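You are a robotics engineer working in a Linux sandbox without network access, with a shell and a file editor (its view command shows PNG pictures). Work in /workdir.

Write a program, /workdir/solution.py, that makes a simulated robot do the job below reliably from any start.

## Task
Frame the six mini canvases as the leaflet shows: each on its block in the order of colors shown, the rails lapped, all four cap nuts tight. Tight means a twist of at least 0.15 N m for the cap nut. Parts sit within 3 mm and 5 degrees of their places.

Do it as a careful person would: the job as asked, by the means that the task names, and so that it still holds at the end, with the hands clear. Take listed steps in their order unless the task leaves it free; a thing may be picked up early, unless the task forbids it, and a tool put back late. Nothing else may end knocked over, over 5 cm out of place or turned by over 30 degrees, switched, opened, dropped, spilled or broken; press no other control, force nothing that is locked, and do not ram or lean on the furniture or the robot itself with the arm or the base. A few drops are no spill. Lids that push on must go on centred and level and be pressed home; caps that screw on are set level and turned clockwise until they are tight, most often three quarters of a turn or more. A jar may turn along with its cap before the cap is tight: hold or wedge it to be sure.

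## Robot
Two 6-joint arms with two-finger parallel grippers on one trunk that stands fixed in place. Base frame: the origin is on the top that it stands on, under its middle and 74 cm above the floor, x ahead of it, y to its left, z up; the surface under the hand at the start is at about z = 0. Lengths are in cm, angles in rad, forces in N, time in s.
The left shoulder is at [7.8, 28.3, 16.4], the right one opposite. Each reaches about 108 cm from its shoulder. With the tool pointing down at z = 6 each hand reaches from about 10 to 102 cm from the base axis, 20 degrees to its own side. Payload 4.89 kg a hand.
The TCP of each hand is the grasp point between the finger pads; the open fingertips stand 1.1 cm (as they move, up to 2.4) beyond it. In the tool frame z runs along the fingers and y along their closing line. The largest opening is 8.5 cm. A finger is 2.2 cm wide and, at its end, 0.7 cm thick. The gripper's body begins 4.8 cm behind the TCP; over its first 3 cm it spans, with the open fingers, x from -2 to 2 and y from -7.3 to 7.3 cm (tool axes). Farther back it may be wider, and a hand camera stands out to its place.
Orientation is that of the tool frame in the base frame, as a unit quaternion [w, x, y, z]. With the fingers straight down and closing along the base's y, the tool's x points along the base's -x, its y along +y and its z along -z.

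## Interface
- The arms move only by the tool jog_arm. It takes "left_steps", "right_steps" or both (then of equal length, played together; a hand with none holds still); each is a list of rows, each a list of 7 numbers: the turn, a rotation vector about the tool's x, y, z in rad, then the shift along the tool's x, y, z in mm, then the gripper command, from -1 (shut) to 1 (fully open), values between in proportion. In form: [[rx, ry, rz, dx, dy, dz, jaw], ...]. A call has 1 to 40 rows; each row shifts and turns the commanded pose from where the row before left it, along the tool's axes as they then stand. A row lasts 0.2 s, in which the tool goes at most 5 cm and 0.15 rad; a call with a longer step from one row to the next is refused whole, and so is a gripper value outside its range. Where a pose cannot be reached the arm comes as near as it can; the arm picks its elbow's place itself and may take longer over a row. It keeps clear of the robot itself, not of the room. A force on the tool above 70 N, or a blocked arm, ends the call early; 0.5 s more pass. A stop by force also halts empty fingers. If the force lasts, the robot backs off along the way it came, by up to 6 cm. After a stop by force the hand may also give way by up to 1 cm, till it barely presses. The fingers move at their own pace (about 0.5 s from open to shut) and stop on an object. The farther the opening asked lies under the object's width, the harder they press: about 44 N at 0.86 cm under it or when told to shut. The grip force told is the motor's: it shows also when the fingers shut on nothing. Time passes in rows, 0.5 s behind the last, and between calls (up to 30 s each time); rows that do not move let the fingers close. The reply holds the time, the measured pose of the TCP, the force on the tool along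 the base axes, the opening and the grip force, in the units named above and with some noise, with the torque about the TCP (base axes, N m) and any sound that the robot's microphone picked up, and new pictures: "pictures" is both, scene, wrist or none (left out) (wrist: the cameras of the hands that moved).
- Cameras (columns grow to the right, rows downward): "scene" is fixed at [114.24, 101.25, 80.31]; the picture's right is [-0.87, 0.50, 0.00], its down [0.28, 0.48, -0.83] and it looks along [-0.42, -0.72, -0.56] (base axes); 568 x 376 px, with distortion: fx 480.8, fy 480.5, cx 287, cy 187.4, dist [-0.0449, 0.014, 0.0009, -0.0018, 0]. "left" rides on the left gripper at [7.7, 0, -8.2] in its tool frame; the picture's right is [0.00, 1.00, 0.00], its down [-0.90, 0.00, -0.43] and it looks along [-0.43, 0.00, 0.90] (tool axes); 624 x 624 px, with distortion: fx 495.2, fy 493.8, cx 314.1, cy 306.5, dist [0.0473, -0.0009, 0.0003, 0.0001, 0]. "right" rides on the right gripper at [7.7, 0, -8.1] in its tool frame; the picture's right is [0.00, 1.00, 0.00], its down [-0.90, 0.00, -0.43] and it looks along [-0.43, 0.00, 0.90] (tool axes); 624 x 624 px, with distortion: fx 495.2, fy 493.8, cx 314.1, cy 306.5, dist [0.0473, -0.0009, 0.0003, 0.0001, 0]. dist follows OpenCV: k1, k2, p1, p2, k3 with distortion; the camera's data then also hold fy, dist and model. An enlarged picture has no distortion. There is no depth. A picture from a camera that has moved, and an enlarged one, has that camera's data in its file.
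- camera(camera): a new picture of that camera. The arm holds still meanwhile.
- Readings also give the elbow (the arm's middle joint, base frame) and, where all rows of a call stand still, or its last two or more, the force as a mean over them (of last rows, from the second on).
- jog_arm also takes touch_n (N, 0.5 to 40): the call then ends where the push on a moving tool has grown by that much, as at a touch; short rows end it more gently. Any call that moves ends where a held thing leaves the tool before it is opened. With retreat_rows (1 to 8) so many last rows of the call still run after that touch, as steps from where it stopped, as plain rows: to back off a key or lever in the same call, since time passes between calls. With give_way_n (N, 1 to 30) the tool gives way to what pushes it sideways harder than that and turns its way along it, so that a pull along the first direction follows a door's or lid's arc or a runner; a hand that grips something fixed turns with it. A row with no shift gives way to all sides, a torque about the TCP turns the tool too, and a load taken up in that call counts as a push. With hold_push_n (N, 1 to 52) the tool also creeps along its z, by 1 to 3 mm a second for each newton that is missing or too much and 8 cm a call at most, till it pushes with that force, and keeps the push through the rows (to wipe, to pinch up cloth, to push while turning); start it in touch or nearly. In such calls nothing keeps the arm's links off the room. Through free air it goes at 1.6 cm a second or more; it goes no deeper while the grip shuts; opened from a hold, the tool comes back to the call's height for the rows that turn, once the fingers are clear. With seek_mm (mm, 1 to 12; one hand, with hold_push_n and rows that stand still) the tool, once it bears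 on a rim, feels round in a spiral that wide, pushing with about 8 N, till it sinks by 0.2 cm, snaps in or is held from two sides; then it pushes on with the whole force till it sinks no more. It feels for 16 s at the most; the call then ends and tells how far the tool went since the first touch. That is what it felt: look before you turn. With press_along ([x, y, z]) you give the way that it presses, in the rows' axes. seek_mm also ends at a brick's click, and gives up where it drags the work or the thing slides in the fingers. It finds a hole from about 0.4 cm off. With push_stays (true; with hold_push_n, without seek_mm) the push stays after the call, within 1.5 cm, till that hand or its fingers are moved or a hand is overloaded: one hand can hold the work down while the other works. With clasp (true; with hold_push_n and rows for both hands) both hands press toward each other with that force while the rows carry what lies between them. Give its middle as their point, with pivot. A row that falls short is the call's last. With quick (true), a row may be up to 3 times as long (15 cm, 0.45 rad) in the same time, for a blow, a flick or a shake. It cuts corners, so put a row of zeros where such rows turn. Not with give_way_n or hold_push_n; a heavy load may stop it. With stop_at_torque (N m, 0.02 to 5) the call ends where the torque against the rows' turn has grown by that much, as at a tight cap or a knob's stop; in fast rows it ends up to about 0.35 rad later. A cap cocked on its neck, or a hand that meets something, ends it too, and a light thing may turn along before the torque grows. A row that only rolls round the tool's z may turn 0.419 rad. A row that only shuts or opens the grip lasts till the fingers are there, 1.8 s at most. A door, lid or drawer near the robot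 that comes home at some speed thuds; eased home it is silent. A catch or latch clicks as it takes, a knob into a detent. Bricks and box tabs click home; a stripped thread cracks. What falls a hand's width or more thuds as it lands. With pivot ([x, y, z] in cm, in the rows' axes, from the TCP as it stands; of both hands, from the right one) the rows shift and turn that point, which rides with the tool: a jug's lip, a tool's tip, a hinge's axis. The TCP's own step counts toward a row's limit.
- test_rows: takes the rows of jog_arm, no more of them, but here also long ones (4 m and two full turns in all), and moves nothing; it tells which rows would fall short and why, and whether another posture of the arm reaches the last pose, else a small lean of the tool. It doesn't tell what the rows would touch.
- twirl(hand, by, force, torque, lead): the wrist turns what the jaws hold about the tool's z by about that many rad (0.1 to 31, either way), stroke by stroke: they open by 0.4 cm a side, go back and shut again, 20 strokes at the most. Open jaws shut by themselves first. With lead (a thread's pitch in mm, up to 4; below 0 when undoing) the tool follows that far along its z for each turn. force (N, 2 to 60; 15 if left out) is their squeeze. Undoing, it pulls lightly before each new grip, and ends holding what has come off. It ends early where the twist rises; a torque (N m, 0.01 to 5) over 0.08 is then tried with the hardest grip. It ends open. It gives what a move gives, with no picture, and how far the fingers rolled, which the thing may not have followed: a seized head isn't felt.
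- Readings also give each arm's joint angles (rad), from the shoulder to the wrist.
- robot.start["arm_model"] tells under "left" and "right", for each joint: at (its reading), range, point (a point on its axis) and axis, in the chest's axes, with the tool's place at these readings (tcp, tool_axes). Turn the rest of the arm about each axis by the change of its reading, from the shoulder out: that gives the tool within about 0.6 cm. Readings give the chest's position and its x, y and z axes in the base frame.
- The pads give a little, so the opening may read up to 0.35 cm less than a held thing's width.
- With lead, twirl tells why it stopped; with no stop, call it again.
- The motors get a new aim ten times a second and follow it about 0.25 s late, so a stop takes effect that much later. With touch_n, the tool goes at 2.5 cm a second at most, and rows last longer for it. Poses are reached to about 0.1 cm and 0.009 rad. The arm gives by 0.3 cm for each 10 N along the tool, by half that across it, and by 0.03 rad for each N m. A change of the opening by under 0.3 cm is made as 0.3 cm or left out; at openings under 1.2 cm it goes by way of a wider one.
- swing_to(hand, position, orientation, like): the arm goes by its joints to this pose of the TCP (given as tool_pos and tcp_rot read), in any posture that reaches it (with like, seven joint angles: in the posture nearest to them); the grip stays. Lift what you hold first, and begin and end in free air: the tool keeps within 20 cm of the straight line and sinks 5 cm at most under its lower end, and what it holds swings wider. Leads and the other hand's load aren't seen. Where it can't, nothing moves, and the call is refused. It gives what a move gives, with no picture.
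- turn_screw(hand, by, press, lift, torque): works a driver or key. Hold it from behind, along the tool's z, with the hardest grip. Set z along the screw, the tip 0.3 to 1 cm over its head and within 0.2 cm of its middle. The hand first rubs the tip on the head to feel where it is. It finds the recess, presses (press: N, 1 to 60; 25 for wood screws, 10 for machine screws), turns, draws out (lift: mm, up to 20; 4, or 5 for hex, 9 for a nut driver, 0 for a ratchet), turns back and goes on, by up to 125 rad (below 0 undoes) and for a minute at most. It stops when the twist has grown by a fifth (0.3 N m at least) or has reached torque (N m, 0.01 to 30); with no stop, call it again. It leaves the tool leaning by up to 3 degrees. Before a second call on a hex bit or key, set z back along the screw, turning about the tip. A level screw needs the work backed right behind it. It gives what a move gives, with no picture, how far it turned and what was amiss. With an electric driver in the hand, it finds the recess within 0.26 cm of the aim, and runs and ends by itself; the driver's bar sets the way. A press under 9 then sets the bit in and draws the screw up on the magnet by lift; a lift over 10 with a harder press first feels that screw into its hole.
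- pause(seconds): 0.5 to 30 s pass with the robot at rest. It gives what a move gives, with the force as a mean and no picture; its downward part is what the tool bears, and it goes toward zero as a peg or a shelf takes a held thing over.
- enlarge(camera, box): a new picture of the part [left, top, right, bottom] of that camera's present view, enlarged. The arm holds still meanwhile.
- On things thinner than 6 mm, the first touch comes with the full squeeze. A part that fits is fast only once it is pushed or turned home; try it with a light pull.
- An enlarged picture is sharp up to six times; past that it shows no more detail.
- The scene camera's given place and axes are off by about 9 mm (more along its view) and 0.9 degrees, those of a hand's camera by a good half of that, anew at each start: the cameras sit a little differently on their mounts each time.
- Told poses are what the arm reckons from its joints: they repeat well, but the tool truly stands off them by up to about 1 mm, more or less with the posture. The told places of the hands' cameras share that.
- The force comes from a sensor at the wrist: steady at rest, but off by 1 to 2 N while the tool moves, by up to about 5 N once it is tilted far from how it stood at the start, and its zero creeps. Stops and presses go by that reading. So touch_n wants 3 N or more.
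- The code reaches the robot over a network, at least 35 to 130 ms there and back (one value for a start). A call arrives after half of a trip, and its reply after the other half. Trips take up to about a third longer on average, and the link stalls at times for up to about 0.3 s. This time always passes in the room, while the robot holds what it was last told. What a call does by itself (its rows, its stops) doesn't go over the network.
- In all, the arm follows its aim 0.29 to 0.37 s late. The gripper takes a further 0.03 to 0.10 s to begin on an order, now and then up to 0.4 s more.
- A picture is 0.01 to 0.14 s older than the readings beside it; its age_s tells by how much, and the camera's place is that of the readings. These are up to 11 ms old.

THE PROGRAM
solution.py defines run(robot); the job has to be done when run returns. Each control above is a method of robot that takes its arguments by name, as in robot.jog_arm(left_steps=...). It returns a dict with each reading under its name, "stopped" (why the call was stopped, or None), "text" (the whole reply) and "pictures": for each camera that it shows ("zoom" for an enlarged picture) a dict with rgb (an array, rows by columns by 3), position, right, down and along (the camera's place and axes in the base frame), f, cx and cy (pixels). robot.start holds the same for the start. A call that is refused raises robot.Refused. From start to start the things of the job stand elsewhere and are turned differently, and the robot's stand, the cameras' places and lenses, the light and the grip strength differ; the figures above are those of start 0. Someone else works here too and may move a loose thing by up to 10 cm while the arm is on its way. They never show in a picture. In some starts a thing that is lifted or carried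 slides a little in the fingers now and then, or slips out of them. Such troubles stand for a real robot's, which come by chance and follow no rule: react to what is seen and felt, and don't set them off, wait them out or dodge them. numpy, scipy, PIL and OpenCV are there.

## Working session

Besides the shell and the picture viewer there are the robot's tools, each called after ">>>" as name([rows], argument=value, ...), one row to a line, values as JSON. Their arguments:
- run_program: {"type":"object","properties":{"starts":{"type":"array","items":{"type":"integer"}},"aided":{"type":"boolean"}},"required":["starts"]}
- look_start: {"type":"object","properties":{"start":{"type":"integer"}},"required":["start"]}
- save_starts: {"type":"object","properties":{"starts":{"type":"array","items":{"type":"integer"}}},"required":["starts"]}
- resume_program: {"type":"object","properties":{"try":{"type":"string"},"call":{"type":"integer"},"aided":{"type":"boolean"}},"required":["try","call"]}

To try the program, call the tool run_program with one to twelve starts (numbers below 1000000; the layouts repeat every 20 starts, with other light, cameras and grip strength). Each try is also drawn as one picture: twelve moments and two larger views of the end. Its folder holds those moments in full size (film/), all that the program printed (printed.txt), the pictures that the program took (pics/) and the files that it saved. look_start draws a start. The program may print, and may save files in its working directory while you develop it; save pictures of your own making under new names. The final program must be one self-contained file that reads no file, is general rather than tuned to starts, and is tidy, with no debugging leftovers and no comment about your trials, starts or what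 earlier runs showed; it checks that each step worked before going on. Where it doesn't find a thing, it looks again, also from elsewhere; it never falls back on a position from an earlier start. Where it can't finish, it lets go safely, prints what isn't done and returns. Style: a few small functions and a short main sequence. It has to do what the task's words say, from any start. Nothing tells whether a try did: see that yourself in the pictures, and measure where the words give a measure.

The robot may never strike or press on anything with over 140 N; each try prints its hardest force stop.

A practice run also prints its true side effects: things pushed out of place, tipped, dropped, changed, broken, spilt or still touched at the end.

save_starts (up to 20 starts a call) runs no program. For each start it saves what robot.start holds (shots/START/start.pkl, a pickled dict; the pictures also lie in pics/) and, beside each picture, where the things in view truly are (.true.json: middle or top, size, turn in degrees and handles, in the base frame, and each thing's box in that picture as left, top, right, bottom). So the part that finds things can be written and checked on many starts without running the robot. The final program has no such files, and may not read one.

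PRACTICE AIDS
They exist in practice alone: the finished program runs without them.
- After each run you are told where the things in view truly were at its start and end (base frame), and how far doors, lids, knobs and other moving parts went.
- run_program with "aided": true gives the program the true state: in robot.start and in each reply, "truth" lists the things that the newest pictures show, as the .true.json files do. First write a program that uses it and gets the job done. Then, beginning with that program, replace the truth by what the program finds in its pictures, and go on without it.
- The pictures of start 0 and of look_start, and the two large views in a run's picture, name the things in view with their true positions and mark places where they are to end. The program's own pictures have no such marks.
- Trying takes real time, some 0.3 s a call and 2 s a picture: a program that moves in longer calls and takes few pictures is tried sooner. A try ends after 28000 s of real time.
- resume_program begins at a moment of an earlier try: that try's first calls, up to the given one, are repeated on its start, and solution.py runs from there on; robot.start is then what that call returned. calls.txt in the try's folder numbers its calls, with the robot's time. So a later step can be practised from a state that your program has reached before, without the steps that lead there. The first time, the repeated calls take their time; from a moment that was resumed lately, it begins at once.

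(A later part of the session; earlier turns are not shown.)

```bash
cd /workdir && cat src/a_geometry.py src/b_vision.py
```

```text
"""Assemble the floater frame: six canvases, four lapped rails and four cap nuts.

Lengths are in cm, angles in rad. A pose is a 4 x 4 matrix in the base frame.
"""
from dataclasses import dataclass, replace
from itertools import product

import cv2
import numpy as np
from scipy import ndimage
from scipy.optimize import least_squares, linear_sum_assignment
from scipy.spatial.transform import Rotation

PI = np.pi
inv = np.linalg.inv


# ---------------------------------------------------------------- geometry

def shift(x=0.0, y=0.0, z=0.0):
    T = np.eye(4)
    T[:3, 3] = x, y, z
    return T


def turn(x=0.0, y=0.0, z=0.0):
    T = np.eye(4)
    T[:3, :3] = Rotation.from_rotvec([x, y, z]).as_matrix()
    return T


def flat(x, y, z, yaw=0.0):
    return shift(x, y, z) @ turn(z=yaw)


DOWN = turn(y=PI)
CORNERS = np.array(list(product((-1, 1), repeat=3)))


def carry(T, points):
    return np.asarray(points, float) @ T[:3, :3].T + T[:3, 3]


def rotvec(T):
    return Rotation.from_matrix(T[..., :3, :3]).as_rotvec()


def unit(vectors):
    return vectors / (np.linalg.norm(vectors, axis=-1, keepdims=True) + 1e-12)


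def heading(T):
    return np.arctan2(T[1, 0], T[0, 0])


def lean(T):
    """The angle between a pose's z axis and the vertical."""
    return np.arccos(np.clip(T[2, 2], -1, 1))


def gap(A, B):
    return np.linalg.norm(A[:3, 3] - B[:3, 3])


def swing(A, B):
    return np.linalg.norm(rotvec(inv(A) @ B))


def nudged(T, step, axes=np.eye(3)):
    """T shifted by step[:3] and turned about its origin by step[3:], both along these axes."""
    out = turn(*axes @ step[3:]) @ T
    out[:3, 3] = T[:3, 3] + axes @ step[:3]
    return out


def rectangle(length, width, z, x=0.0, y=0.0):
    return np.array([[-1, -1, 0], [1, -1, 0], [1, 1, 0], [-1, 1, 0]]) * [length / 2, width / 2, 0] + [x, y, z]


def circle(radius, z, x=0.0, y=0.0, corners=20):
    angle = np.arange(corners) * 2 * PI / corners
    return np.c_[x + radius * np.cos(angle), y + radius * np.sin(angle), np.full(corners, z)]


def distance_to_boxes(points, boxes):
    """Signed distance of each point to the nearest of the boxes, given as (pose, half sizes)."""
    poses, halves = np.array([b[0] for b in boxes]), np.array([b[1] for b in boxes])
    out = np.abs((points[None] - poses[:, None, :3, 3]) @ poses[:, :3, :3]) - halves[:, None]
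    return (np.linalg.norm(np.maximum(out, 0), axis=2) + np.minimum(out.max(2), 0)).min(0)


def corners_of(boxes):
    return np.concatenate([carry(pose, CORNERS * half) for pose, half in boxes])


def hidden(points, eye, boxes):
    """Whether one of the boxes lies between each point and the eye."""
    out = np.zeros(len(points), bool)
    for pose, half in boxes:
        back = inv(pose)
        start = carry(back, points)
        way = carry(back, eye) - start + 1e-9
        a, b = (-np.array(half) - start) / way, (half - start) / way
        out |= np.maximum(np.minimum(a, b).max(1), 0) < np.minimum(np.maximum(a, b).min(1), 1)
    return out


# ---------------------------------------------------------------- the kit's shapes

def edges_of(*rings):
    """Edges (start, end, the two faces' normals) of the solid that these stacked polygons span."""
    rings = np.array(rings, float)
    ahead = np.roll(rings, -1, 1)
    sides = np.cross(ahead[:-1] - rings[:-1], rings[1:] - rings[:-1])
    cap = np.cross(rings[0], ahead[0]).sum(0) * np.ones_like(rings[:1])
    faces = np.concatenate([-cap, sides, cap])
    faces /= np.linalg.norm(faces, axis=2, keepdims=True)
    around = np.stack([rings, ahead, faces[:-1], faces[1:]], 2)
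    along = np.stack([rings[:-1], rings[1:], faces[1:-1], np.roll(faces[1:-1], 1, 1)], 2)
    return np.concatenate([around.reshape(-1, 4, 3), along.reshape(-1, 4, 3)])


def marking(ring, facing):
    """The edges of a hole or a line drawn on a face that looks up (1) or down (-1)."""
    normal = np.tile([0.0, 0.0, facing], (len(ring), 1))
    return np.stack([ring, np.roll(ring, -1, 0), normal, normal], 1)


class Shape:
    """Points along a solid's edges, for finding it in pictures, and boxes that fill it."""

    def __init__(self, edges, boxes, size, rounding=0.0):
        self.edges = edges = np.concatenate(edges)
        lengths = np.linalg.norm(edges[:, 1] - edges[:, 0], axis=1)
        counts = np.maximum(1, np.round(5 * np.sqrt(lengths) - 1)).astype(int)
        share = np.concatenate([(np.arange(n) + 0.5) / n for n in counts])[:, None]
        start, end, self.face_a, self.face_b = np.repeat(edges, counts, 0).transpose(1, 0, 2)
        self.points = start + share * (end - start)
        self.tangents = (end - start) / np.repeat(lengths, counts)[:, None]
        bend = (self.face_a * self.face_b).sum(1)
        self.crease = (bend < 0.85) | (bend > 0.9999)
        self.rounding = rounding
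        self.cores = self.points - rounding * (self.face_a + self.face_b) / (1 + bend)[:, None]
        self.boxes = [(shift(*middle), np.array(sides) / 2) for middle, sides in boxes]
        self.size = np.array(size)

    def boxes_at(self, pose, grown=0.0):
        return [(pose @ T, half + grown) for T, half in self.boxes]


PLATE_TOP, BLOCK_TOP, STUD_TOP, TRAY_TOP = 1.4, 2.85, 4.3, 0.9
CANVAS_SEAT = 2.57
STUD_X, STUD_Y = 12.6, 10.2
BLOCKS = [(x, y) for y in (4.2, -4.2) for x in (-7.0, 0.0, 7.0)]
STUDS = list(product((-STUD_X, STUD_X), (-STUD_Y, STUD_Y)))
RAIL_WIDTH, RAIL_HEIGHT, HOLE_RADIUS = 2.2, 2.0, 0.38


def stud_edges(x, y, foot):
    return edges_of(*(circle(r, z, x, y, 12) for r, z in ((0.3, foot), (0.3, 4.1), (0.2, STUD_TOP))))


def backboard_shape():
    edges = [edges_of(rectangle(27.4, 22.6, 0), rectangle(27.4, 22.6, PLATE_TOP))]
    boxes = [((0, 0, PLATE_TOP / 2), (27.4, 22.6, PLATE_TOP))]
    for x, y in BLOCKS:
        edges.append(edges_of(rectangle(2.85, 4.85, PLATE_TOP, x, y), rectangle(2.85, 4.85, 2.57, x, y),
                              rectangle(2.46, 4.46, BLOCK_TOP, x, y)))
        boxes.append(((x, y, 2.0), (2.7, 4.7, 1.4)))
    for x, y in STUDS:
        edges.append(stud_edges(x, y, PLATE_TOP))
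        boxes.append(((x, y, STUD_TOP / 2), (0.45, 0.45, STUD_TOP)))
    return Shape(edges, boxes, (27.4, 22.6, STUD_TOP), 0.08)


def canvas_shape():
    """Its long side lies along x."""
    edges = [edges_of(rectangle(7, 5, -0.6), rectangle(7, 5, 0.6)), marking(rectangle(5, 3, -0.6), -1),
             marking(rectangle(6, 4, -0.6), -1)]
    return Shape(edges, [((0, 0, 0), (7, 5, 1.2))], (7, 5, 1.2), 0.15)


def rail_shape(hole_x, lap_side):
    """A rail along x whose laps are its lower (-1) or upper (1) half."""
    end, step, h = hole_x + RAIL_WIDTH / 2, hole_x - RAIL_WIDTH / 2, lap_side * RAIL_HEIGHT / 2
    outline = np.array([(-end, h), (end, h), (end, 0), (step, 0), (step, -h), (-step, -h), (-step, 0), (-end, 0)])
    rings = [np.insert(outline[::lap_side], 1, y, axis=1) for y in (-1.088, 1.088)]
    edges = [edges_of(*rings)]
    for x in (-hole_x, hole_x):
        edges += [marking(circle(HOLE_RADIUS, z, x), facing) for z, facing in ((h, lap_side), (0, -lap_side))]
    edges.append(marking(rectangle(2 * step, 2.176, h), lap_side)[1::2])
    boxes = [((0, 0, 0), (2 * step, RAIL_WIDTH, RAIL_HEIGHT)), ((0, 0, h / 2), (2 * end, RAIL_WIDTH, abs(h)))]
    return Shape(edges, boxes, (2 * end, RAIL_WIDTH, RAIL_HEIGHT), 0.1)


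def nut_shape():
    """Its thread opens downward."""
    rings = [circle(r, z) for r, z in ((0.985, -0.7), (1.06, -0.62), (1.06, 0.62), (0.985, 0.7))]
    return Shape([edges_of(*rings), marking(circle(0.35, -0.7), -1)], [((0, 0, 0), (1.5, 1.5, 1.4))], (2.1, 2.1, 1.4))


BACKBOARD, CANVAS, NUT = backboard_shape(), canvas_shape(), nut_shape()
STUD = Shape([stud_edges(0, 0, 3.4)] * 4, [((0, 0, STUD_TOP / 2), (0.45, 0.45, STUD_TOP))], (0.6, 0.6, STUD_TOP))
LONG_RAIL, SHORT_RAIL = RAILS = rail_shape(STUD_X, -1), rail_shape(STUD_Y, 1)
NAMES = {CANVAS: "canvas", LONG_RAIL: "long rail", SHORT_RAIL: "short rail", NUT: "cap nut"}

# The leaflet's frame lies in the middle of its sheet, with x to the reader's right and y up the page; two struts prop it.
LEAFLET_WIDTH, LEAFLET_HEIGHT, LEAFLET_SLOPE = 42.0, 30.2, np.radians(60)
LEAFLET_ON_FOOT = shift(y=-9.85) @ turn(x=LEAFLET_SLOPE) @ shift(y=0.4 + LEAFLET_HEIGHT / 2)
PLAN_ON_LEAFLET, PLAN_SCALE = shift(15.2, -8.5), 0.332
LEAFLET = Shape([marking(rectangle(LEAFLET_WIDTH, LEAFLET_HEIGHT, 0), 1)],
                [((0, 0, -0.2), (LEAFLET_WIDTH, LEAFLET_HEIGHT, 0.3)), *(((x, -3, -3.8), (0.5, 10, 7)) for x in (-12.4, 12.4))],
                (LEAFLET_WIDTH, LEAFLET_HEIGHT, 0.3))


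@dataclass(eq=False)
class Thing:
    name: str
    shape: Shape
    pose: np.ndarray
    score: float = 0.0
    colour: np.ndarray = None

    def boxes(self, grown=0.0):
        return self.shape.boxes_at(self.pose, grown)

    def points(self):
        return carry(self.pose, self.shape.points)

    def at(self, pose, score=None):
        return replace(self, pose=pose, score=self.score if score is None else score)


def riding(pose, things):
    """Things that are given in the frame of this pose, in the base frame."""
    return [thing.at(pose @ thing.pose) for thing in things]


def boxes_of(things, grown=0.0):
    return [box for thing in things for box in thing.boxes(grown)]


def frame_shape(seated):
    """The backboard and the parts that are seated on it, as one shape."""
    edges = [np.concatenate([carry(part.pose, part.shape.edges[:, :2]), part.shape.edges[:, 2:] @ part.pose[:3, :3].T], 1) for part in seated]
    shape = Shape([BACKBOARD.edges, *edges], [], BACKBOARD.size, 0.1)
    shape.boxes = [*BACKBOARD.boxes, *boxes_of(seated)]
    return shape


# ---------------------------------------------------------------- the gripper's shape

CAMERA_IN_TOOL = shift(7.7, 0, -8.2) @ turn(y=-0.446) @ turn(z=PI / 2)
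FULL_OPENING = 8.5


def tip_reach(opening):
    """How far the fingertips stand beyond the TCP; the fingers swing on 5.75 cm links."""
    return np.sqrt(5.75 ** 2 - (opening / 2 - 0.55) ** 2) - 3.3


def finger_boxes(opening):
    tip, boxes = tip_reach(opening), []
    for side in (-1, 1):
        for thick, wide, start, end in ((0.75, 2.2, 0, 4), (1.25, 2.0, 0.7, 4), (1.9, 2.7, 3, 6), (3.6, 4, 4.2, 9)):
            boxes.append((shift(0, side * (opening + thick) / 2, tip - (start + end) / 2),
                          np.array([wide, thick, end - start]) / 2))
    return boxes


def gripper_boxes(opening):
    """The fingers, the body and the camera."""
    return [*finger_boxes(opening), (shift(0, 0, -12), np.array([3.8, 4.5, 4.2])), (shift(7, 0, -9.5), np.array([3.2, 2.5, 2.5]))]


def placed(pose, boxes):
    return [(pose @ T, half) for T, half in boxes]


# ---------------------------------------------------------------- pictures

class Camera:
    """What is learnt about a camera: how it sits off its told place, and its colour cast."""

    def __init__(self):
        self.offset = np.eye(4)
        self.cast = np.zeros(2)


class View:
    """A picture, with the pose of the camera and the fingers that stand in it."""

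    def __init__(self, picture, camera, tool=None, opening=FULL_OPENING):
        self.camera, self.tool = camera, tool
        self.image = cv2.GaussianBlur(picture["rgb"].astype(np.float32), (0, 0), 0.7)
        self.told = shift(*picture["position"])
        self.told[:3, :3] = Rotation.from_matrix(np.c_[picture["right"], picture["down"], picture["along"]]).as_matrix()
        self.focal = np.array([picture["f"], picture.get("fy", picture["f"])])
        self.centre = np.array([picture["cx"], picture["cy"]])
        self.dist = picture.get("dist", np.zeros(5))
        self.fingers = [] if tool is None else [(tool @ T, half + 0.1) for T, half in finger_boxes(opening)]

    @property
    def pose(self):
        return self.told @ self.camera.offset

    def project(self, points, pose=None):
        local = carry(inv(self.pose if pose is None else pose), points)
        depth = np.maximum(local[..., 2], 0.1)
        x, y = local[..., 0] / depth, local[..., 1] / depth
        k1, k2, p1, p2, k3 = self.dist
        r2 = np.minimum(x * x + y * y, 2)
        radial = 1 + r2 * (k1 + r2 * (k2 + r2 * k3))
        return np.stack([x * radial + 2 * p1 * x * y + p2 * (r2 + 2 * x * x),
                         y * radial + 2 * p2 * x * y + p1 * (r2 + 2 * y * y)], -1) * self.focal + self.centre

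    def shows(self, points, boxes=()):
        pixels = self.project(points)
        inside = ((pixels > 4) & (pixels < np.array(self.image.shape[1::-1]) - 5)).all(1)
        inside[inside] = ~hidden(points[inside], self.pose[:3, 3], [*self.fingers, *boxes])
        return inside

    def sample(self, pixels):
        pixels = pixels.astype(np.float32)
        return cv2.remap(self.image, pixels[..., 0], pixels[..., 1], cv2.INTER_LINEAR, borderMode=cv2.BORDER_REPLICATE)

    def colours(self, points):
        """Warmth (yellow against blue), redness (red against green) and lightness at rows of points."""
        r, g, b = np.moveaxis(np.log(self.sample(self.project(points)) + 10), -1, 0)
        return np.stack([(r + g) / 2 - b - self.camera.cast[0], r - g - self.camera.cast[1], (r + g + b) / 3], -1)


# ---------------------------------------------------------------- fitting a shape to the edges in pictures

PROFILE_STEP = 0.5


def visible_edges(view, shape, pose, boxes):
    """The edge points that the view shows (shape's frame), their normals in the picture, and which are outline."""
    sight = carry(inv(pose), view.pose[:3, 3]) - shape.points
    front_a, front_b = (sight * shape.face_a).sum(1) > 0, (sight * shape.face_b).sum(1) > 0
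    outline = front_a != front_b
    keep = outline | (front_a & shape.crease)
    keep[keep] = view.shows(carry(pose, shape.points[keep]), [*shape.boxes_at(pose, -0.08), *boxes])
    facing, rim = unit(shape.face_a + shape.face_b)[keep], unit(np.cross(shape.tangents, sight))[keep]
    rim *= np.where((rim * facing).sum(1, keepdims=True) < 0, -1, 1)
    points = shape.cores[keep] + shape.rounding * np.where(outline[keep, None], rim, facing)
    pixels = view.project(carry(pose, points))
    along, outward = (view.project(carry(pose, points + 0.01 * way)) - pixels for way in (shape.tangents[keep], rim))
    normals = unit(along[:, ::-1] * [1, -1])
    return points, normals * np.where((normals * outward).sum(1, keepdims=True) < 0, -1, 1), outline[keep]


def edge_evidence(view, pixels, normals, outline, reach):
    """How much the picture looks like an edge (0 to 1) at each step along each normal; mere shading counts less."""
    steps = np.arange(-reach - 8, reach + 8.1, PROFILE_STEP)
    lines = pixels[:, None] + normals[:, None] * steps[:, None]
    across = normals[:, None, ::-1] * [1, -1]
    profile = sum(view.sample(lines + k * across) for k in (-1.3, 0, 1.3)) / 3
    level = ndimage.uniform_filter1d(profile, 13, axis=1) + 20
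    slopes = np.gradient(profile, PROFILE_STEP, axis=1) / level
    slope = np.linalg.norm(slopes - 0.5 * slopes.mean(2, keepdims=True), axis=2)
    peak = ndimage.maximum_filter1d(slope, 7, axis=1) + 1e-6
    beyond = np.roll(ndimage.uniform_filter1d(slope, 7, axis=1), -10, axis=1) * outline[:, None]
    evidence = (slope / peak) ** 2 * peak ** 2 / (peak ** 2 + 0.025 ** 2 + 2 * beyond ** 2)
    return (evidence * np.where(outline, 1.0, 0.6)[:, None])[:, 16:-16]


def edge_problem(shape, pose, views, boxes, spread, axes):
    """For all visible edge points: how each moves along its normal with the pose, and the evidence there."""
    found = []
    for view in views:
        points, normals, outline = visible_edges(view, shape, pose, boxes)
        if len(points):
            pixels = view.project(carry(pose, points))
            moves = [view.project(carry(nudged(pose, 1e-3 * way, axes), points)) - pixels for way in np.eye(6)]
            found.append((view, pixels, normals, outline, (np.array(moves) * normals).sum(2).T * 1e3))
    if not found:
        return np.zeros((0, 6)), np.zeros((0, 1)), np.zeros(0)
    motion = np.concatenate([f[4] for f in found])
    reach = int(np.clip(2.2 * np.percentile(np.linalg.norm(motion * spread, axis=1), 90) + 3, 4, 70))
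    evidence = np.concatenate([edge_evidence(*f[:4], reach) for f in found])
    return motion, evidence, np.where(np.concatenate([f[3] for f in found]), 1.0, 0.6)


def search_step(motion, evidence, spread, rng):
    """The change of pose that gathers most evidence, by ever narrower random search."""
    rows, middle = np.arange(len(motion)), evidence.shape[1] // 2
    mean, scale = np.zeros(6), np.diag(spread)
    for _ in range(6):
        trials = mean + rng.standard_normal((400, 6)) @ scale.T
        blur = 0.25 * np.median(np.linalg.norm(motion @ scale, axis=1)) / PROFILE_STEP
        soft = ndimage.gaussian_filter1d(ndimage.maximum_filter1d(evidence, 2 * int(blur) + 1, axis=1), max(blur / 2, 1.0), axis=1)
        columns = np.clip(np.round(trials @ motion.T / PROFILE_STEP).astype(int) + middle, 0, 2 * middle)
        best = trials[np.argsort(-soft[rows, columns].sum(1))[:30]]
        mean = best[:10].mean(0)
        scale = np.linalg.cholesky(np.cov(best.T) + np.diag(0.03 * spread + 1e-6) ** 2)
    return mean


def polish_step(motion, evidence, spread):
    """The change of pose that lays each edge point on the nearest edge in the picture."""
    steps = (np.arange(evidence.shape[1]) - evidence.shape[1] // 2) * PROFILE_STEP
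    change = np.zeros(6)
    for window in np.geomspace(1.5, 0.7, 12):
        pull = evidence * np.exp(-0.5 * ((steps - (motion @ change)[:, None]) / window) ** 2)
        weight = pull.sum(1) + 1e-9
        target = pull @ steps / weight
        change = np.linalg.solve(motion.T * weight @ motion + np.diag(5 / (spread + 1e-6) ** 2),
                                 motion.T @ (weight * target))
    return change


def descend(thing, views, spread, boxes, axes, rounds, rng):
    """One search for the thing, in rounds that look this share of the spread far; a share of 0 only polishes."""
    pose = thing.pose
    for share in rounds:
        motion, evidence, worth = edge_problem(thing.shape, pose, views, boxes, spread * share, axes)
        if len(motion) < 20:
            return thing.at(pose, 0.0)
        step = search_step(motion, evidence, spread * share, rng) if share else polish_step(motion, evidence, spread)
        pose = nudged(pose, step, axes)
    columns = np.round(motion @ step / PROFILE_STEP).astype(int)[:, None] + evidence.shape[1] // 2 + np.arange(-2, 3)
    confirmed = np.take_along_axis(evidence, np.clip(columns, 0, evidence.shape[1] - 1), 1).max(1).sum() / worth.sum()
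    if_uncovered = sum(len(visible_edges(view, thing.shape, pose, [])[0]) for view in views)
    return thing.at(pose, confirmed * len(motion) / max(len(motion), 0.75 * if_uncovered))


def fit(thing, views, spread, others=(), axes=np.eye(3), tries=10):
    """The thing moved to where the views show it, searching about `spread` (x, y, z and three turns) far.

    Its score is the share of its edges that the pictures confirm, and less if the others cover much of it.
    """
    search = (views, np.array(spread, float), boxes_of(others, 0.05), axes)
    rng = np.random.default_rng(0)
    found = descend(thing, *search, (0.15, 0, 0), rng)
    for attempt in range(tries):
        start = thing.at(nudged(thing.pose, min(attempt, 1) * rng.uniform(-1.2, 1.2, 6) * spread, axes))
        found = best([found, descend(start, *search, (1, 0.35, 0, 0), rng)])
        found = best([found, descend(found, *search, (0.4, 0, 0), rng)])
        if found.score > 0.94 - 0.015 * attempt:
            break
    return found


def best(things):
    return max(things, key=lambda thing: thing.score, default=None)


def calibrate(camera, views, board):
    """Learn the camera's offset and colour cast from views of the bare backboard; gives the board and the misfit."""
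    sightings = []
    for view in views:
        seen = fit(board, [view], (0.7, 0.7, 0.5, 0.01, 0.01, 0.03), tries=2)
        if seen.score > 0.5:
            points, normals, _ = visible_edges(view, BACKBOARD, seen.pose, [])
            sightings.append((view, points, normals, view.project(carry(seen.pose, points))))
    if len(sightings) < max(4, len(views) - 1):
        return board, np.inf

    def misfit(x):
        pose, offset = nudged(board.pose, x[:6]), nudged(np.eye(4), x[6:])
        edges = [((view.project(carry(pose, points), view.told @ offset) - pixels) * normals).sum(1)
                 / np.sqrt(len(points)) / 0.12 for view, points, normals, pixels in sightings]
        return np.concatenate([*edges, [pose[2, 3] / 0.06], pose[2, :2] / 0.002, x[6:9] / 0.5, x[9:] / 0.015])

    result = least_squares(misfit, np.zeros(12), x_scale=[1, 1, 1, 0.03, 0.03, 0.03] * 2)
    pose, camera.offset = nudged(board.pose, result.x[:6]), nudged(np.eye(4), result.x[6:])
    bare = carry(pose, [[(x, y, PLATE_TOP) for x in (-3.5, 3.5) for y in np.linspace(-8, 8, 17)]])
    camera.cast = camera.cast + np.median([view.colours(bare)[0, :, :2] for view in views], axis=(0, 1))
    return Thing("backboard", BACKBOARD, flat(*pose[:2, 3], 0, heading(pose)), 1.0), 0.12 * np.sqrt(2 * result.cost / len(sightings))
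```

```bash
cd /workdir && cat src/c_find.py src/d_arm.py
```

```text
# ---------------------------------------------------------------- finding things on the table

SURE, LIKELY = 0.75, 0.65
# How far to search for a part that lies square to the table, and for one that leans.
SPREADS = {CANVAS: ((0.4, 0.4, 0.4, 0, 0, 0.08), (0.4, 0.4, 0.5, 0.17, 0.15, 0.05)),
           NUT: ((0.4, 0.4, 0.5, 0, 0, 0.3), (0.3, 0.3, 0.3, 0.3, 0.3, 0.1)),
           **dict.fromkeys(RAILS, ((0.7, 0.3, 0.5, 0, 0, 0.015), (0.4, 0.3, 0.5, 0.15, 0.04, 0.01)))}
FACE = np.array([(x, y, 0.5) for x in np.linspace(-0.4, 0.4, 9) for y in np.linspace(-0.4, 0.4, 7)])


class Overhead:
    """The views merged into a map of colours, as seen from above at one height; glare counts for little."""
    CELL, CORNER, CELLS = 0.25, np.array([24.0, -60.0]), (248, 496)

    def __init__(self, views, height):
        grid = np.dstack([np.indices(self.CELLS).transpose(1, 2, 0) * self.CELL + self.CORNER, np.full(self.CELLS, height)])
        self.grid, total, count = grid, np.zeros(grid.shape, np.float32), np.zeros(self.CELLS, np.float32)
        for view in views:
            colours = view.colours(grid)
            weight = view.shows(grid.reshape(-1, 3)).reshape(self.CELLS) * (0.2 + np.linalg.norm(colours[..., :2], axis=2)) ** 3
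            total += colours * weight[..., None]
            count += weight
        self.known = count > 0
        self.colours = total / np.maximum(count, 1e-6)[..., None]
        self.colours[~self.known] = np.median(self.colours[self.known], axis=0)

    def match(self, likeness, patches, yaw_step, apart, count, least):
        """The best places (x, y, yaw) for a pattern of patches (x, y, length, width, weight) on the map."""
        radius = int(max(np.hypot(abs(x) + a / 2, abs(y) + b / 2) for x, y, a, b, _ in patches) / self.CELL) + 1
        cells = np.dstack([*np.indices((2 * radius + 1,) * 2) - radius, np.zeros((2 * radius + 1,) * 2)]) * self.CELL
        yaws, scores = np.arange(0, PI, yaw_step), []
        for yaw in yaws:
            local, kernel = carry(turn(z=-yaw), cells)[..., :2], 0
            for x, y, a, b, weight in patches:
                cover = np.clip((np.array([a, b]) / 2 - np.abs(local - [x, y])) / self.CELL + 0.5, 0, 1).prod(2)
                kernel = kernel + weight * cover / cover.sum()
            scores.append(cv2.filter2D(likeness.astype(np.float32), -1, kernel) * self.known)
        top, which, places = np.max(scores, 0), np.argmax(scores, 0), []
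        while len(places) < count and top.max() > least:
            cell = np.unravel_index(top.argmax(), top.shape)
            x, y, yaw = *self.grid[cell][:2], yaws[which[cell]]
            places.append((x, y, yaw, top.max()))
            top[(np.abs(carry(inv(flat(x, y, 0, yaw)), self.grid)[..., :2]) < apart).all(2)] = 0
        return places


def surround(length, width, band, weight):
    """Patches that frame a rectangle."""
    return [(s * (length + band) / 2, 0, band, width, weight / 4) for s in (-1, 1)] + \
           [(0, s * (width + band) / 2, length, band, weight / 4) for s in (-1, 1)]


def find_backboard(views, seated=(), before=None):
    """The backboard: where it was before, or by the dark grid that stays bare between the blocks."""
    top = Overhead(views, 2.2)
    warmth, redness, light = top.colours.transpose(2, 0, 1)
    table = np.median(top.colours[top.known], axis=0)
    dark = np.clip((table[2] + 0.2 - light) / 0.4, 0, 1) * np.clip(1.5 - np.hypot(warmth, redness) / 0.3, 0, 1)
    patches = [(x, 0, 1.6, 17, 0.2) for x in (-10.5, -3.5, 3.5, 10.5)] + [(0, 0, 22, 1.0, 0.2)]
    patches += [(x, y, 2.6, 4.6, -1 / 6) for x, y in BLOCKS]
    poses = [flat(x, y, 0, yaw) for x, y, yaw, _ in top.match(dark, patches, 0.05, (3, 3), 3, 0.1)]
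    if before:
        poses = [before.pose, *(pose if swing(pose, before.pose) < PI / 2 else pose @ turn(z=PI) for pose in poses)]
    frame = best(fit(Thing("backboard", frame_shape(seated), pose), views, (0.7, 0.7, 0, 0, 0, 0.03), tries=3) for pose in poses)
    return frame and replace(frame, shape=BACKBOARD)


def leaflet_at(x, y, yaw):
    """The sheet's pose for a leaflet whose foot has its middle at (x, y); at yaw 0 it faces away from the robot."""
    return flat(x, y, 0, yaw + PI / 2) @ LEAFLET_ON_FOOT


def find_leaflet(views):
    """The leaflet, by its pale sheet against what lies round it."""
    poses = np.array([leaflet_at(*place) for place in product(np.arange(12, 34), np.arange(-20, 22), np.arange(-0.5, 0.51, 0.05))])
    rim = LEAFLET.points[::3]
    contrast = np.zeros(len(poses))
    for view, (margin, sign) in product(views, ((-1.0, 1), (1.0, -1))):
        ring = rim * (1 + 2 * margin / LEAFLET.size)
        warmth, redness, light = view.colours(ring @ poses[:, :3, :3].transpose(0, 2, 1) + poses[:, None, :3, 3]).T
        contrast += sign * (light - 1.5 * np.hypot(warmth, redness)).mean(0)
    return best(fit(Thing("leaflet", LEAFLET, poses[k]), views, (0.8, 0.8, 0, 0, 0, 0.03)) for k in np.argsort(-contrast)[:3])


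def read_plan(views, leaflet):
    """The colour that the leaflet's view from above shows for each block."""
    patch = np.array([(x, y, 0) for x in np.linspace(-1.4, 1.4, 5) for y in np.linspace(-2.2, 2.2, 7)])
    cells = [carry(leaflet.pose @ PLAN_ON_LEAFLET, PLAN_SCALE * (patch + [x, y, 0])) for x, y in BLOCKS]
    return [colour_at(cell, views) for cell in cells]


def colour_at(points, views, boxes=()):
    """The middling warmth, redness and lightness at those of the points that the views show."""
    seen = np.concatenate([view.colours(points[None])[0, view.shows(points, boxes)] for view in views])
    return np.median(seen, axis=0) if len(seen) else np.zeros(3)


def likely_places(top, shape):
    """Where the map's colours suggest a part of this shape; paint and brass lie off the woods' range of colours."""
    warmth, redness, _ = top.colours.transpose(2, 0, 1)
    wood = np.clip(0.92 * warmth + 0.38 * redness, 0, 0.62)
    paint = np.clip(np.hypot(warmth - 0.92 * wood, redness - 0.38 * wood) / 0.25, 0, 1)
    length, width, _ = shape.size
    if shape is CANVAS:
        likeness = np.maximum(paint, np.clip((warmth - 0.38) / 0.2, 0, 1))
        return top.match(likeness, [(0, 0, length, width, 1), *surround(length, width, 1, -0.6)], 0.13, (1, 1), 40, 0.4)
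    if shape is NUT:
        likeness = np.clip((warmth - 0.4) / 0.3, 0, 1) * np.clip((0.42 * warmth - redness) / 0.1, 0, 1)
        return top.match(likeness, [(0, 0, 1.8, 1.8, 1), *surround(2.8, 2.8, 0.8, -0.7)], PI, (1.3, 1.3), 30, 0.2)
    likeness = np.clip((warmth - 0.38) / 0.14, 0, 1) * (1 - 0.7 * paint)
    patches = [(0, 0, length, width, 0.6)]
    for side in (-1, 1):
        patches += [(side * (length / 2 - 1), 0, 2, 1.6, 0.2), (side * (length / 2 + 1.3), 0, 2, 1.6, -0.2), (0, side * 1.7, length, 0.8, -0.15)]
    return top.match(likeness, patches, 0.02, (length / 2, 1.8), 8, 0.35)


def postures(shape):
    """The ways in which a part may lie, the usual one first."""
    if shape is NUT:
        return [turn(), *(turn(z=k * PI / 3) @ turn(y=PI / 2) for k in range(6)), turn(y=PI)]
    return [turn(x=k * PI / 2) for k in range(1 if shape is CANVAS else 4)]


def convinces(part, least):
    """Whether a part's score is good enough; a nut is small, so chance alone confirms more of its edges."""
    return part.score > least + 0.1 * (part.shape is NUT)


def thread_on_top(nut, views):
    """How much (0 to 1) the face taken for the nut's top shows the dark hole of its underside."""
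    middle, ring = (carry(nut.pose, circle(radius, 0.7)) for radius in (0.12, 0.7))
    depths = [colour_at(ring, [view])[2] - colour_at(middle, [view])[2] for view in views
              if unit(view.pose[:3, 3] - middle[0]) @ nut.pose[:3, 2] > 0.3 and view.shows(ring).all()]
    return np.clip(np.mean(depths) / 0.5, 0, 1) if depths else 0.0


def squared_up(nut):
    """The nut with its y axis level, and standing quite straight if it nearly does."""
    x, y, _ = nut.pose[:3, 2]
    yaw, tilt = (np.arctan2(y, x), lean(nut.pose)) if np.hypot(x, y) > 0.15 else (0, PI * round(lean(nut.pose) / PI))
    return nut.at(flat(*nut.pose[:3, 3], yaw) @ turn(y=tilt))


def locate(part, views, others, tries=4):
    """The part where the views show it, near its present pose; lying square to the table is the likelier case."""
    level, tilted = SPREADS[part.shape]
    axes = turn(z=heading(part.pose))[:3, :3]
    found = fit(part, views, level, others, axes, tries)
    if found.score < 0.9:
        leaning = fit(found, views, tilted, others, axes, tries)
        found = leaning if leaning.score > found.score + 0.045 else found
    if part.shape is NUT:
        return squared_up(found.at(found.pose, found.score - 0.4 * thread_on_top(found, views)))
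    return found


def identify(shape, place, views, others):
    """The part of this shape that lies about at this place, in whichever posture fits best."""
    ends = carry(place, [(-shape.size[0] / 2, 0, 0), (shape.size[0] / 2, 0, 0)])
    views = sorted([view for view in views if view.shows(ends).any()] or views, key=lambda view: gap(view.pose, place))[:4]
    found = []
    for posture in postures(shape):
        found.append(locate(Thing(NAMES[shape], shape, place @ posture), views, others))
        if found[-1].score > 0.88:
            break
    part = best(found)
    part.colour = colour_at(carry(part.pose, FACE * shape.size), views, boxes_of(others))
    return part


def ends_of(shape):
    return np.array([[-1, 0, 0], [1, 0, 0]]) * shape.size[0] / 2 * (shape is not NUT)


def sits(part, seat, leeway=0.3):
    """Whether the part is in this seat, or at most `leeway` above it."""
    off = carry(inv(seat) @ part.pose, ends_of(part.shape))
    aside = np.abs(np.abs(off) - np.abs(ends_of(part.shape)))[:, :2]
    return lean(part.pose) < 0.087 and aside.max() < 0.3 and -0.5 < off[:, 2].min() and off[:, 2].max() < leeway


def overlaps(shape, pose, things):
    """Whether a part at this pose would stand inside one of the things."""
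    inner = np.array(list(product(np.linspace(-1, 1, 15), (-1, 0, 1), (0,)))) * (shape.size / 2 - 0.8)
    return distance_to_boxes(carry(pose, inner), boxes_of(things)).min() < -0.15


def find_parts(views, seats, known):
    """The loose parts that the views show beside the known things, as many as there are seats; one may be in the first."""
    found = [part for seat in seats[:1] for part in [identify(seat.shape, seat.pose, views, known)] if convinces(part, SURE)]

    def fits_in(shape, pose):
        alike = [part for part in found if part.shape is shape]
        new = all(np.hypot(*(part.pose - pose)[:2, 3]) > 1.4 for part in alike)
        return new and len(alike) < sum(seat.shape is shape for seat in seats) and not overlaps(shape, pose, [*known, *found])

    def credible(part, least):
        sunk = -distance_to_boxes(part.points(), boxes_of([*known, *found])).min()
        return convinces(part, least) and sunk < 0.3 and fits_in(part.shape, part.pose)

    maps = {height: Overhead(views, height) for height in (2.2, 4.2)}
    for shapes in (RAILS, (CANVAS,), (NUT,)):
        doubtful = []
        for height, top in maps.items():
            places = [(*place, shape) for shape in shapes for place in likely_places(top, shape)]
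            for x, y, yaw, _, shape in sorted(places, key=lambda place: -place[3]):
                place = flat(x, y, height - 0.6, yaw)
                if fits_in(shape, place) and sum(gap(part.pose, place) < 4 for part in doubtful) < 4:
                    part = identify(shape, place, views, [*known, *found])
                    (found if credible(part, SURE) else doubtful).append(part)
        for part in sorted(doubtful, key=lambda part: -part.score):
            if credible(part, LIKELY):
                found.append(part)
    return found


# ---------------------------------------------------------------- the arms

class Arm:
    """Where the links of a six-joint arm stand for given poses of its tool."""
    ROLL_LIMIT, LEAST_REACH = 2.95, 20.0

    def __init__(self, model, chest):
        base, shoulder, _, elbow, wrist_1, wrist_2, _ = np.add(model["point"], chest)
        across, pointing = np.array(model["axis"][1]), np.array(model["tool_axes"][2])
        self.base = base
        self.offsets = (np.array([shoulder, elbow, wrist_1, wrist_2]) - base) @ across
        self.upper, self.fore = np.linalg.norm(np.cross([elbow - shoulder, wrist_1 - elbow], across), axis=1)
        hand = np.add(model["tcp"], chest) - wrist_2
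        self.hand, self.link = hand @ pointing, np.linalg.norm(np.cross(hand, pointing))

    def wrist(self, position, pointing):
        """The wrist's centre, the direction of the elbow's axis, and that of the wrist's middle axis."""
        centre = position - self.hand * pointing
        x, y, _ = (centre - self.base).T
        pan = np.arctan2(y, x) - np.arcsin(np.clip(self.offsets[3] / np.hypot(x, y), -1, 1))
        across = np.stack([-np.sin(pan), np.cos(pan), 0 * pan], -1)
        return centre, across, unit(np.cross(pointing, across))

    def roll(self, tools):
        across = self.wrist(tools[..., :3, 3], tools[..., :3, 2])[1]
        return np.arctan2((across * tools[..., :3, 0]).sum(-1), (across * tools[..., :3, 1]).sum(-1))

    def line(self, start, end, step=4.0):
        """Poses from start to end, a row apart, that keep the last joint within its range."""
        rolls = self.roll(np.array([start, end]))
        sweep = max(swing(start, end), abs(rolls[1] - rolls[0]))
        for count in range(int(max(gap(start, end) / step, sweep / 0.13)) + 1, 200):
            share = np.linspace(0, 1, count + 1)
            poses = start + share[:, None, None] * (end - start)
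            pointing = unit(poses[:, :3, 2])
            back = -self.wrist(poses[:, :3, 3], pointing)[2]
            roll = np.interp(share, [0, 1], rolls)[:, None]
            x = np.cos(roll) * back + np.sin(roll) * np.cross(pointing, back)
            poses[:, :3, :3] = np.stack([x, np.cross(pointing, x), pointing], -1)
            if np.linalg.norm(rotvec(inv(poses[:-1]) @ poses[1:]), axis=1).max() < 0.14:
                break
        return poses[1:]

    def clearance(self, tools, boxes):
        """For each tool pose, how far the links stay from the boxes; far below zero where it is out of reach."""
        centre, across, middle = self.wrist(tools[:, :3, 3], tools[:, :3, 2])
        wrist_2 = centre - self.link * middle
        span = wrist_2 - self.offsets[3] * across - self.base
        reach = np.linalg.norm(span, axis=1, keepdims=True)
        along = (self.upper ** 2 - self.fore ** 2 + reach ** 2) / (2 * reach)
        elbow = (along * span + np.sqrt(np.maximum(self.upper ** 2 - along ** 2, 0)) * np.cross(span, across)) / reach
        shoulder_side, elbow_side, wrist_side, _ = self.base + self.offsets[:, None, None] * across
        palm, camera, knuckle, other_knuckle = (tools[:, :3] @ [[0, 8, 0, 0], [0, 0, 4.5, -4.5], [-11, -9, -6, -6], [1] * 4]).transpose(2, 0, 1)
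        housing = shoulder_side + 2 * unit(shoulder_side - self.base)
        links = [(housing, housing, 7.1, 1), (shoulder_side, shoulder_side + elbow, 5.1, 22),
                 (elbow_side + elbow, wrist_side + span, 4.0, 12), (wrist_side + span, wrist_2, 4.2, 4), (wrist_2, centre, 4.2, 4),
                 (centre, palm, 4.2, 4), (camera, camera, 3.0, 1), (knuckle, other_knuckle, 2.2, 3)]
        room = np.full(len(tools), np.inf)
        for start, end, radius, count in links:
            points = np.linspace(start, end, count)
            distance = distance_to_boxes(points.reshape(-1, 3), boxes).reshape(count, -1)
            room = np.minimum(room, distance.min(0) - radius)
        reachable = (reach[:, 0] > self.LEAST_REACH) & (reach[:, 0] < self.upper + self.fore - 2)
        return np.where(reachable & (np.abs(self.roll(tools)) < self.ROLL_LIMIT), room, -99.0)


class Setback(Exception):
    """A step did not go as planned; it may be tried again."""


class Hand:
    """One arm with its gripper and its camera."""

    def __init__(self, robot, side):
        self.robot, self.side, self.camera = robot, side, Camera()
        self.arm = Arm(robot.start["arm_model"][side], robot.start["chest position"])
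        self.sign = np.sign(self.arm.base[1])
        self.asked, self.grip = FULL_OPENING, None
        self.read(robot.start)

    def read(self, reply):
        """Take in a reply's readings; gives why the call was stopped, if it was."""
        self.pose = shift(*reply[f"{self.side}_tool_pos"])
        self.pose[:3, :3] = Rotation.from_quat(np.roll(reply[f"{self.side}_tcp_rot"], -1)).as_matrix()
        self.opening = reply[f"{self.side}_gripper_width"]
        return reply["stopped"]

    def play(self, poses, **options):
        steps = inv([self.pose, *poses[:-1]]) @ poses
        rows = np.c_[rotvec(steps), 10 * steps[:, :3, 3], np.full(len(steps), 2 * self.asked / FULL_OPENING - 1)].tolist()
        for first in range(0, len(rows), 40):
            stopped = self.read(self.robot.jog_arm(**{f"{self.side}_steps": rows[first:first + 40]}, **options))
            if stopped:
                return stopped
        return None

    def glide(self, *targets, step=4.0, **options):
        """Go through these poses on straight lines, as far as the arm gets; gives why it was stopped, if it was."""
        return self.play(np.concatenate([self.arm.line(a, b, step) for a, b in zip([self.pose, *targets], targets)]), **options)

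    def move(self, *targets, step=4.0):
        """Go through these poses in free air, and insist on arriving."""
        stopped = self.glide(*targets, step=step)
        if stopped or gap(self.pose, targets[-1]) > 1.0:
            raise Setback(f"the arm {stopped or 'fell short'}")

    def settle(self, target, points=((0, 0, 0),)):
        """Bring these points of the tool closely to where they are at the target.

        The joints ignore tiny corrections, so each approach starts from a little way off.
        """
        for _ in range(4):
            beside = shift(0.3, 0.3, 0.6) @ target @ turn(0.015, 0.015, 0.03)
            stopped = self.play([*self.arm.line(self.pose, beside), target, target, target])
            if stopped or gap(self.pose, target) > 1.0:
                raise Setback(f"the arm {stopped or 'fell short'}")
            if np.abs(carry(self.pose, points) - carry(target, points))[:, :2].max() < 0.04:
                return

    def feel(self, target, force=4.0):
        """Go slowly toward a pose; tells whether something was touched on the way."""
        stopped = self.glide(target, step=0.4, touch_n=force)
        if not stopped and gap(self.pose, target) > 1.0:
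            raise Setback("the arm fell short")
        return bool(stopped)

    def open_to(self, opening):
        self.asked = np.clip(opening, 0, FULL_OPENING)
        self.play([self.pose])

    def holds_something(self):
        return self.opening > self.asked + 0.35

    def twirl(self, **options):
        stopped = self.read(self.robot.twirl(hand=self.side, **options))
        self.asked = self.opening
        return stopped

    def look(self):
        return View(self.robot.camera(camera=self.side)["pictures"][self.side], self.camera, self.pose, self.opening)
```

```bash
cd /workdir && cat src/e_plan.py
```

```text
# ---------------------------------------------------------------- choosing how to hold a part

@dataclass(frozen=True)
class Handling:
    """How one kind of part is held, set in and set down."""
    spins: int  # ways to turn the grip about the part's upright axis
    twins: int  # turns about that axis that leave the part as it was
    offsets: tuple  # where the grip may lie from the part's middle, toward the camera
    tips: tuple  # how far the fingertips may stay above the part's underside
    entry: float  # how high over its seat the part first meets the frame
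    sight: tuple  # where the tool waits, from its final pose, to see both the part and its seat
    releases: tuple  # leans in degrees from which the part, let go, falls upright or a quarter turn short of it


# A rail is held near one end, so that the camera sees that end and its stud.
HANDLING = {CANVAS: Handling(4, 2, (0, -1.3, 1.3), (0.3,), 0.9, (-5, 0, -4.6), (0,)),
            LONG_RAIL: Handling(2, 2, (STUD_X - 6, STUD_X - 4.5), (1.0, 1.5), 2.9, (0, 3.5, -4.6), (0, 36, 123)),
            SHORT_RAIL: Handling(2, 2, (STUD_Y - 6, STUD_Y - 4.5), (1.0, 1.5), 1.9, (0, 3.5, -4.6), (0, 36, 123)),
            NUT: Handling(24, 24, (0, -0.6, 0.6), (0.3,), 0.9, (-3, 0, -3.4), (0, 22.5, 34, 45, 112))}
HOVER = 6.0
LEAFLET_ROOM = 0.8
OUT_OF_REACH = 50


@dataclass
class Grip:
    """A way to take a part: by which hand, with the tool at `hold` in the part's frame."""
    hand: Hand
    part: Thing
    hold: np.ndarray
    width: float
    opening: float
    cost: float

    @property
    def tool(self):
        return self.part.pose @ self.hold


def room(boxes, things):
    """How far the boxes stay from the things, up to 1 cm."""
    corners = corners_of(boxes)
    points = np.concatenate([thing.points() for thing in things])
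    points = points[((points > corners.min(0) - 1) & (points < corners.max(0) + 1)).all(1)]
    return min(distance_to_boxes(points, boxes).min(initial=1.0), distance_to_boxes(corners, boxes_of(things)).min())


def lowest(pose, boxes):
    return corners_of(placed(pose, boxes))[:, 2].min()


def box_holds(part):
    """Tool poses in a canvas's or rail's frame that put the pads flat on it, with its width there and a cost."""
    handling = HANDLING[part.shape]
    for face, spin, tilt in product(range(4 if part.shape in RAILS else 1), range(handling.spins), (-PI / 8, 0, PI / 8)):
        square = turn(x=face * PI / 2) @ turn(z=2 * PI * spin / handling.spins) @ DOWN
        width, depth = np.abs(square[:3, 1:3]).T @ part.shape.size
        for offset, tips in product(handling.offsets, handling.tips):
            bite = depth / 2 - tips - 1.1 * abs(np.sin(tilt))
            cost = 0.8 * (width > 6) + 0.8 * (tilt != 0) + (offset != handling.offsets[0]) + (tips != handling.tips[0])
            yield square @ shift(offset) @ turn(y=tilt) @ shift(z=bite - tip_reach(width)), width, cost


def nut_holds(nut):
    """The same for a nut, across its rim; one on its side can also be taken by its flat faces."""
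    handling = HANDLING[NUT]
    across = [(turn(z=2 * PI * spin / handling.spins) @ DOWN, NUT.size[0], 0) for spin in range(handling.spins)]
    by_faces = [(turn(x=side * PI / 2), NUT.size[2], 4) for side in (-1, 1)]
    for (square, width, cost), tilt, offset in product(across + by_faces, np.arange(-8, 8) * PI / 8, handling.offsets):
        if abs((nut.pose @ square)[2, 1]) < (0.3 if cost else 0.1) or not tilt:
            bite = NUT.size[2] / 2 - handling.tips[0]
            yield square @ turn(y=tilt) @ shift(offset, 0, bite - tip_reach(width)), width, cost + (offset != 0)


def holds(part):
    """Those of the holds that come from above, drawn back where the fingers would reach below the part."""
    floor = part.points()[:, 2].min()
    for hold, width, cost in (nut_holds if part.shape is NUT else box_holds)(part):
        steepness = -(part.pose @ hold)[2, 2]
        if steepness > 0.66:
            sunk = max(floor + 0.22 - lowest(part.pose @ hold, finger_boxes(width)), 0)
            yield hold @ shift(z=-sunk / steepness), width, cost + 4 * (1 - steepness) + 2 * sunk


def reach_cost(hand, tools, leaflet):
    """What speaks against these tool poses: a long reach, a wound-up wrist, the leaflet or the other hand in the way."""
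    clear = np.minimum(*(hand.arm.clearance(tools @ shift(z=-back), leaflet.boxes()) for back in (0, HOVER + 2)))
    far = np.linalg.norm(tools[:, :3, 3] - hand.arm.base, axis=1)
    cost = 0.01 * far + 0.2 * np.abs(hand.arm.roll(tools)) + np.where(clear < LEAFLET_ROOM, 3 - 0.6 * clear, 0)
    return cost + OUT_OF_REACH * (hand.sign * tools[:, 1, 3] < -25)


def grips(part, hands, others, leaflet):
    """All the ways to take the part that leave room for the fingers."""
    found = []
    for hold, width, cost in holds(part):
        tool = part.pose @ hold
        if lowest(tool, gripper_boxes(width)[-2:]) < TRAY_TOP + 0.5:
            continue
        for play in (1.1, 0.5):
            spare = room(placed(tool, gripper_boxes(width + play)), others)
            if spare > 0.3:
                break
        for hand in hands:
            total = cost + (play < 1) + 8 * max(0.3 - spare, 0) + reach_cost(hand, tool[None], leaflet)[0]
            if spare > -0.1 and total < OUT_OF_REACH:
                found.append(Grip(hand, part, hold, width, width + play, total))
    return found


def best_move(options, goals_for, others, leaflet):
    """The best pair of a grip and a pose to bring its part to, or None; goals_for(grip) lists (pose, cost)."""
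    moves = []
    for grip in sorted(options, key=lambda grip: grip.cost):
        goals = goals_for(grip)
        if goals:
            tools = np.array([goal for goal, _ in goals]) @ grip.hold
            costs = grip.cost + reach_cost(grip.hand, tools, leaflet) + [cost for _, cost in goals]
            costs += 0.15 * np.abs(grip.hand.arm.roll(tools) - grip.hand.arm.roll(grip.tool))
            moves += [(cost, grip, goal) for cost, (goal, _) in zip(costs, goals) if cost < OUT_OF_REACH]
        if len(moves) > 3000:
            break
    for _, grip, goal in sorted(moves, key=lambda move: move[0])[:1000]:
        if room(placed(goal @ grip.hold, gripper_boxes(grip.width + 0.5)), others(grip.part)) > -0.1:
            return grip, goal
    return None


def seat_goals(grip, seat):
    """The part's poses in its seat, if this grip can bring it there."""
    shape = grip.part.shape
    if grip.hold[2, 2] > (-0.99 if shape is NUT else -0.9):
        return []
    twins = HANDLING[shape].twins
    return [(seat @ turn(z=2 * PI * k / twins), 0.0) for k in range(twins)]


def resting_goals(grip, spots):
    """Poses on these spots in which to let the part go: best so that it ends more nearly upright, or else as it lies."""
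    shape, pose, goals = grip.part.shape, grip.part.pose, []
    axis = np.array([1.0, 0, 0]) if shape in RAILS else grip.hold[:3, 1]
    angles = {side * angle for angle in np.radians(HANDLING[shape].releases) for side in (-1, 1) if angle <= max(lean(pose) - 0.3, 0)}
    headings = [turn(z=yaw) for yaw in np.linspace(0, 2 * PI, 12 if shape is NUT else 2, endpoint=False)]
    for attitude, extra in [*((turn(*angle * axis), 0) for angle in angles), (inv(flat(*pose[:3, 3], heading(pose))) @ pose, 1.5)]:
        attitude[2, 3] = -carry(attitude, shape.points)[:, 2].min()
        tool = attitude @ grip.hold
        if tool[2, 2] < (-0.5 if shape in RAILS else -0.66) and lowest(tool, gripper_boxes(grip.width + 0.3)) > 0:
            extra += 4 * lean(attitude) + 4 * (1 + tool[2, 2])
            goals += [(spot @ way @ attitude, cost + extra) for spot, cost in spots for way in headings]
    return goals


def fallen(part, pose):
    """The part as it comes to lie when it is let go at this pose."""
    tipping = PI / 2 * round(lean(pose) / (PI / 2) - 0.1) - lean(pose)
    lying = part.at(nudged(pose, np.r_[0, 0, 0, tipping * unit(np.cross([0, 0, 1], pose[:3, 2]))]))
    lying.pose[2, 3] += part.at(pose).points()[:, 2].min() - lying.points()[:, 2].min()
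    return squared_up(lying) if part.shape is NUT else lying


def free_spots(part, homes, others):
    """The places where larger or like parts lay flat and that are now bare, with a cost that favours the inner ones."""
    homes = [home for home in homes if (home.shape in RAILS) == (part.shape in RAILS) and home.shape is not NUT]
    middle = np.mean([home.pose[:3, 3] for home in homes], axis=0)
    spots = [flat(*home.pose[:2, 3], home.points()[:, 2].min(), heading(home.pose)) for home in homes
             if abs(np.sin(2 * lean(home.pose))) < 0.1 and room(home.boxes(0.3), others) > 0]
    return [(spot, 0.1 * np.linalg.norm(spot[:2, 3] - middle[:2]) - spot[2, 3]) for spot in spots]
```

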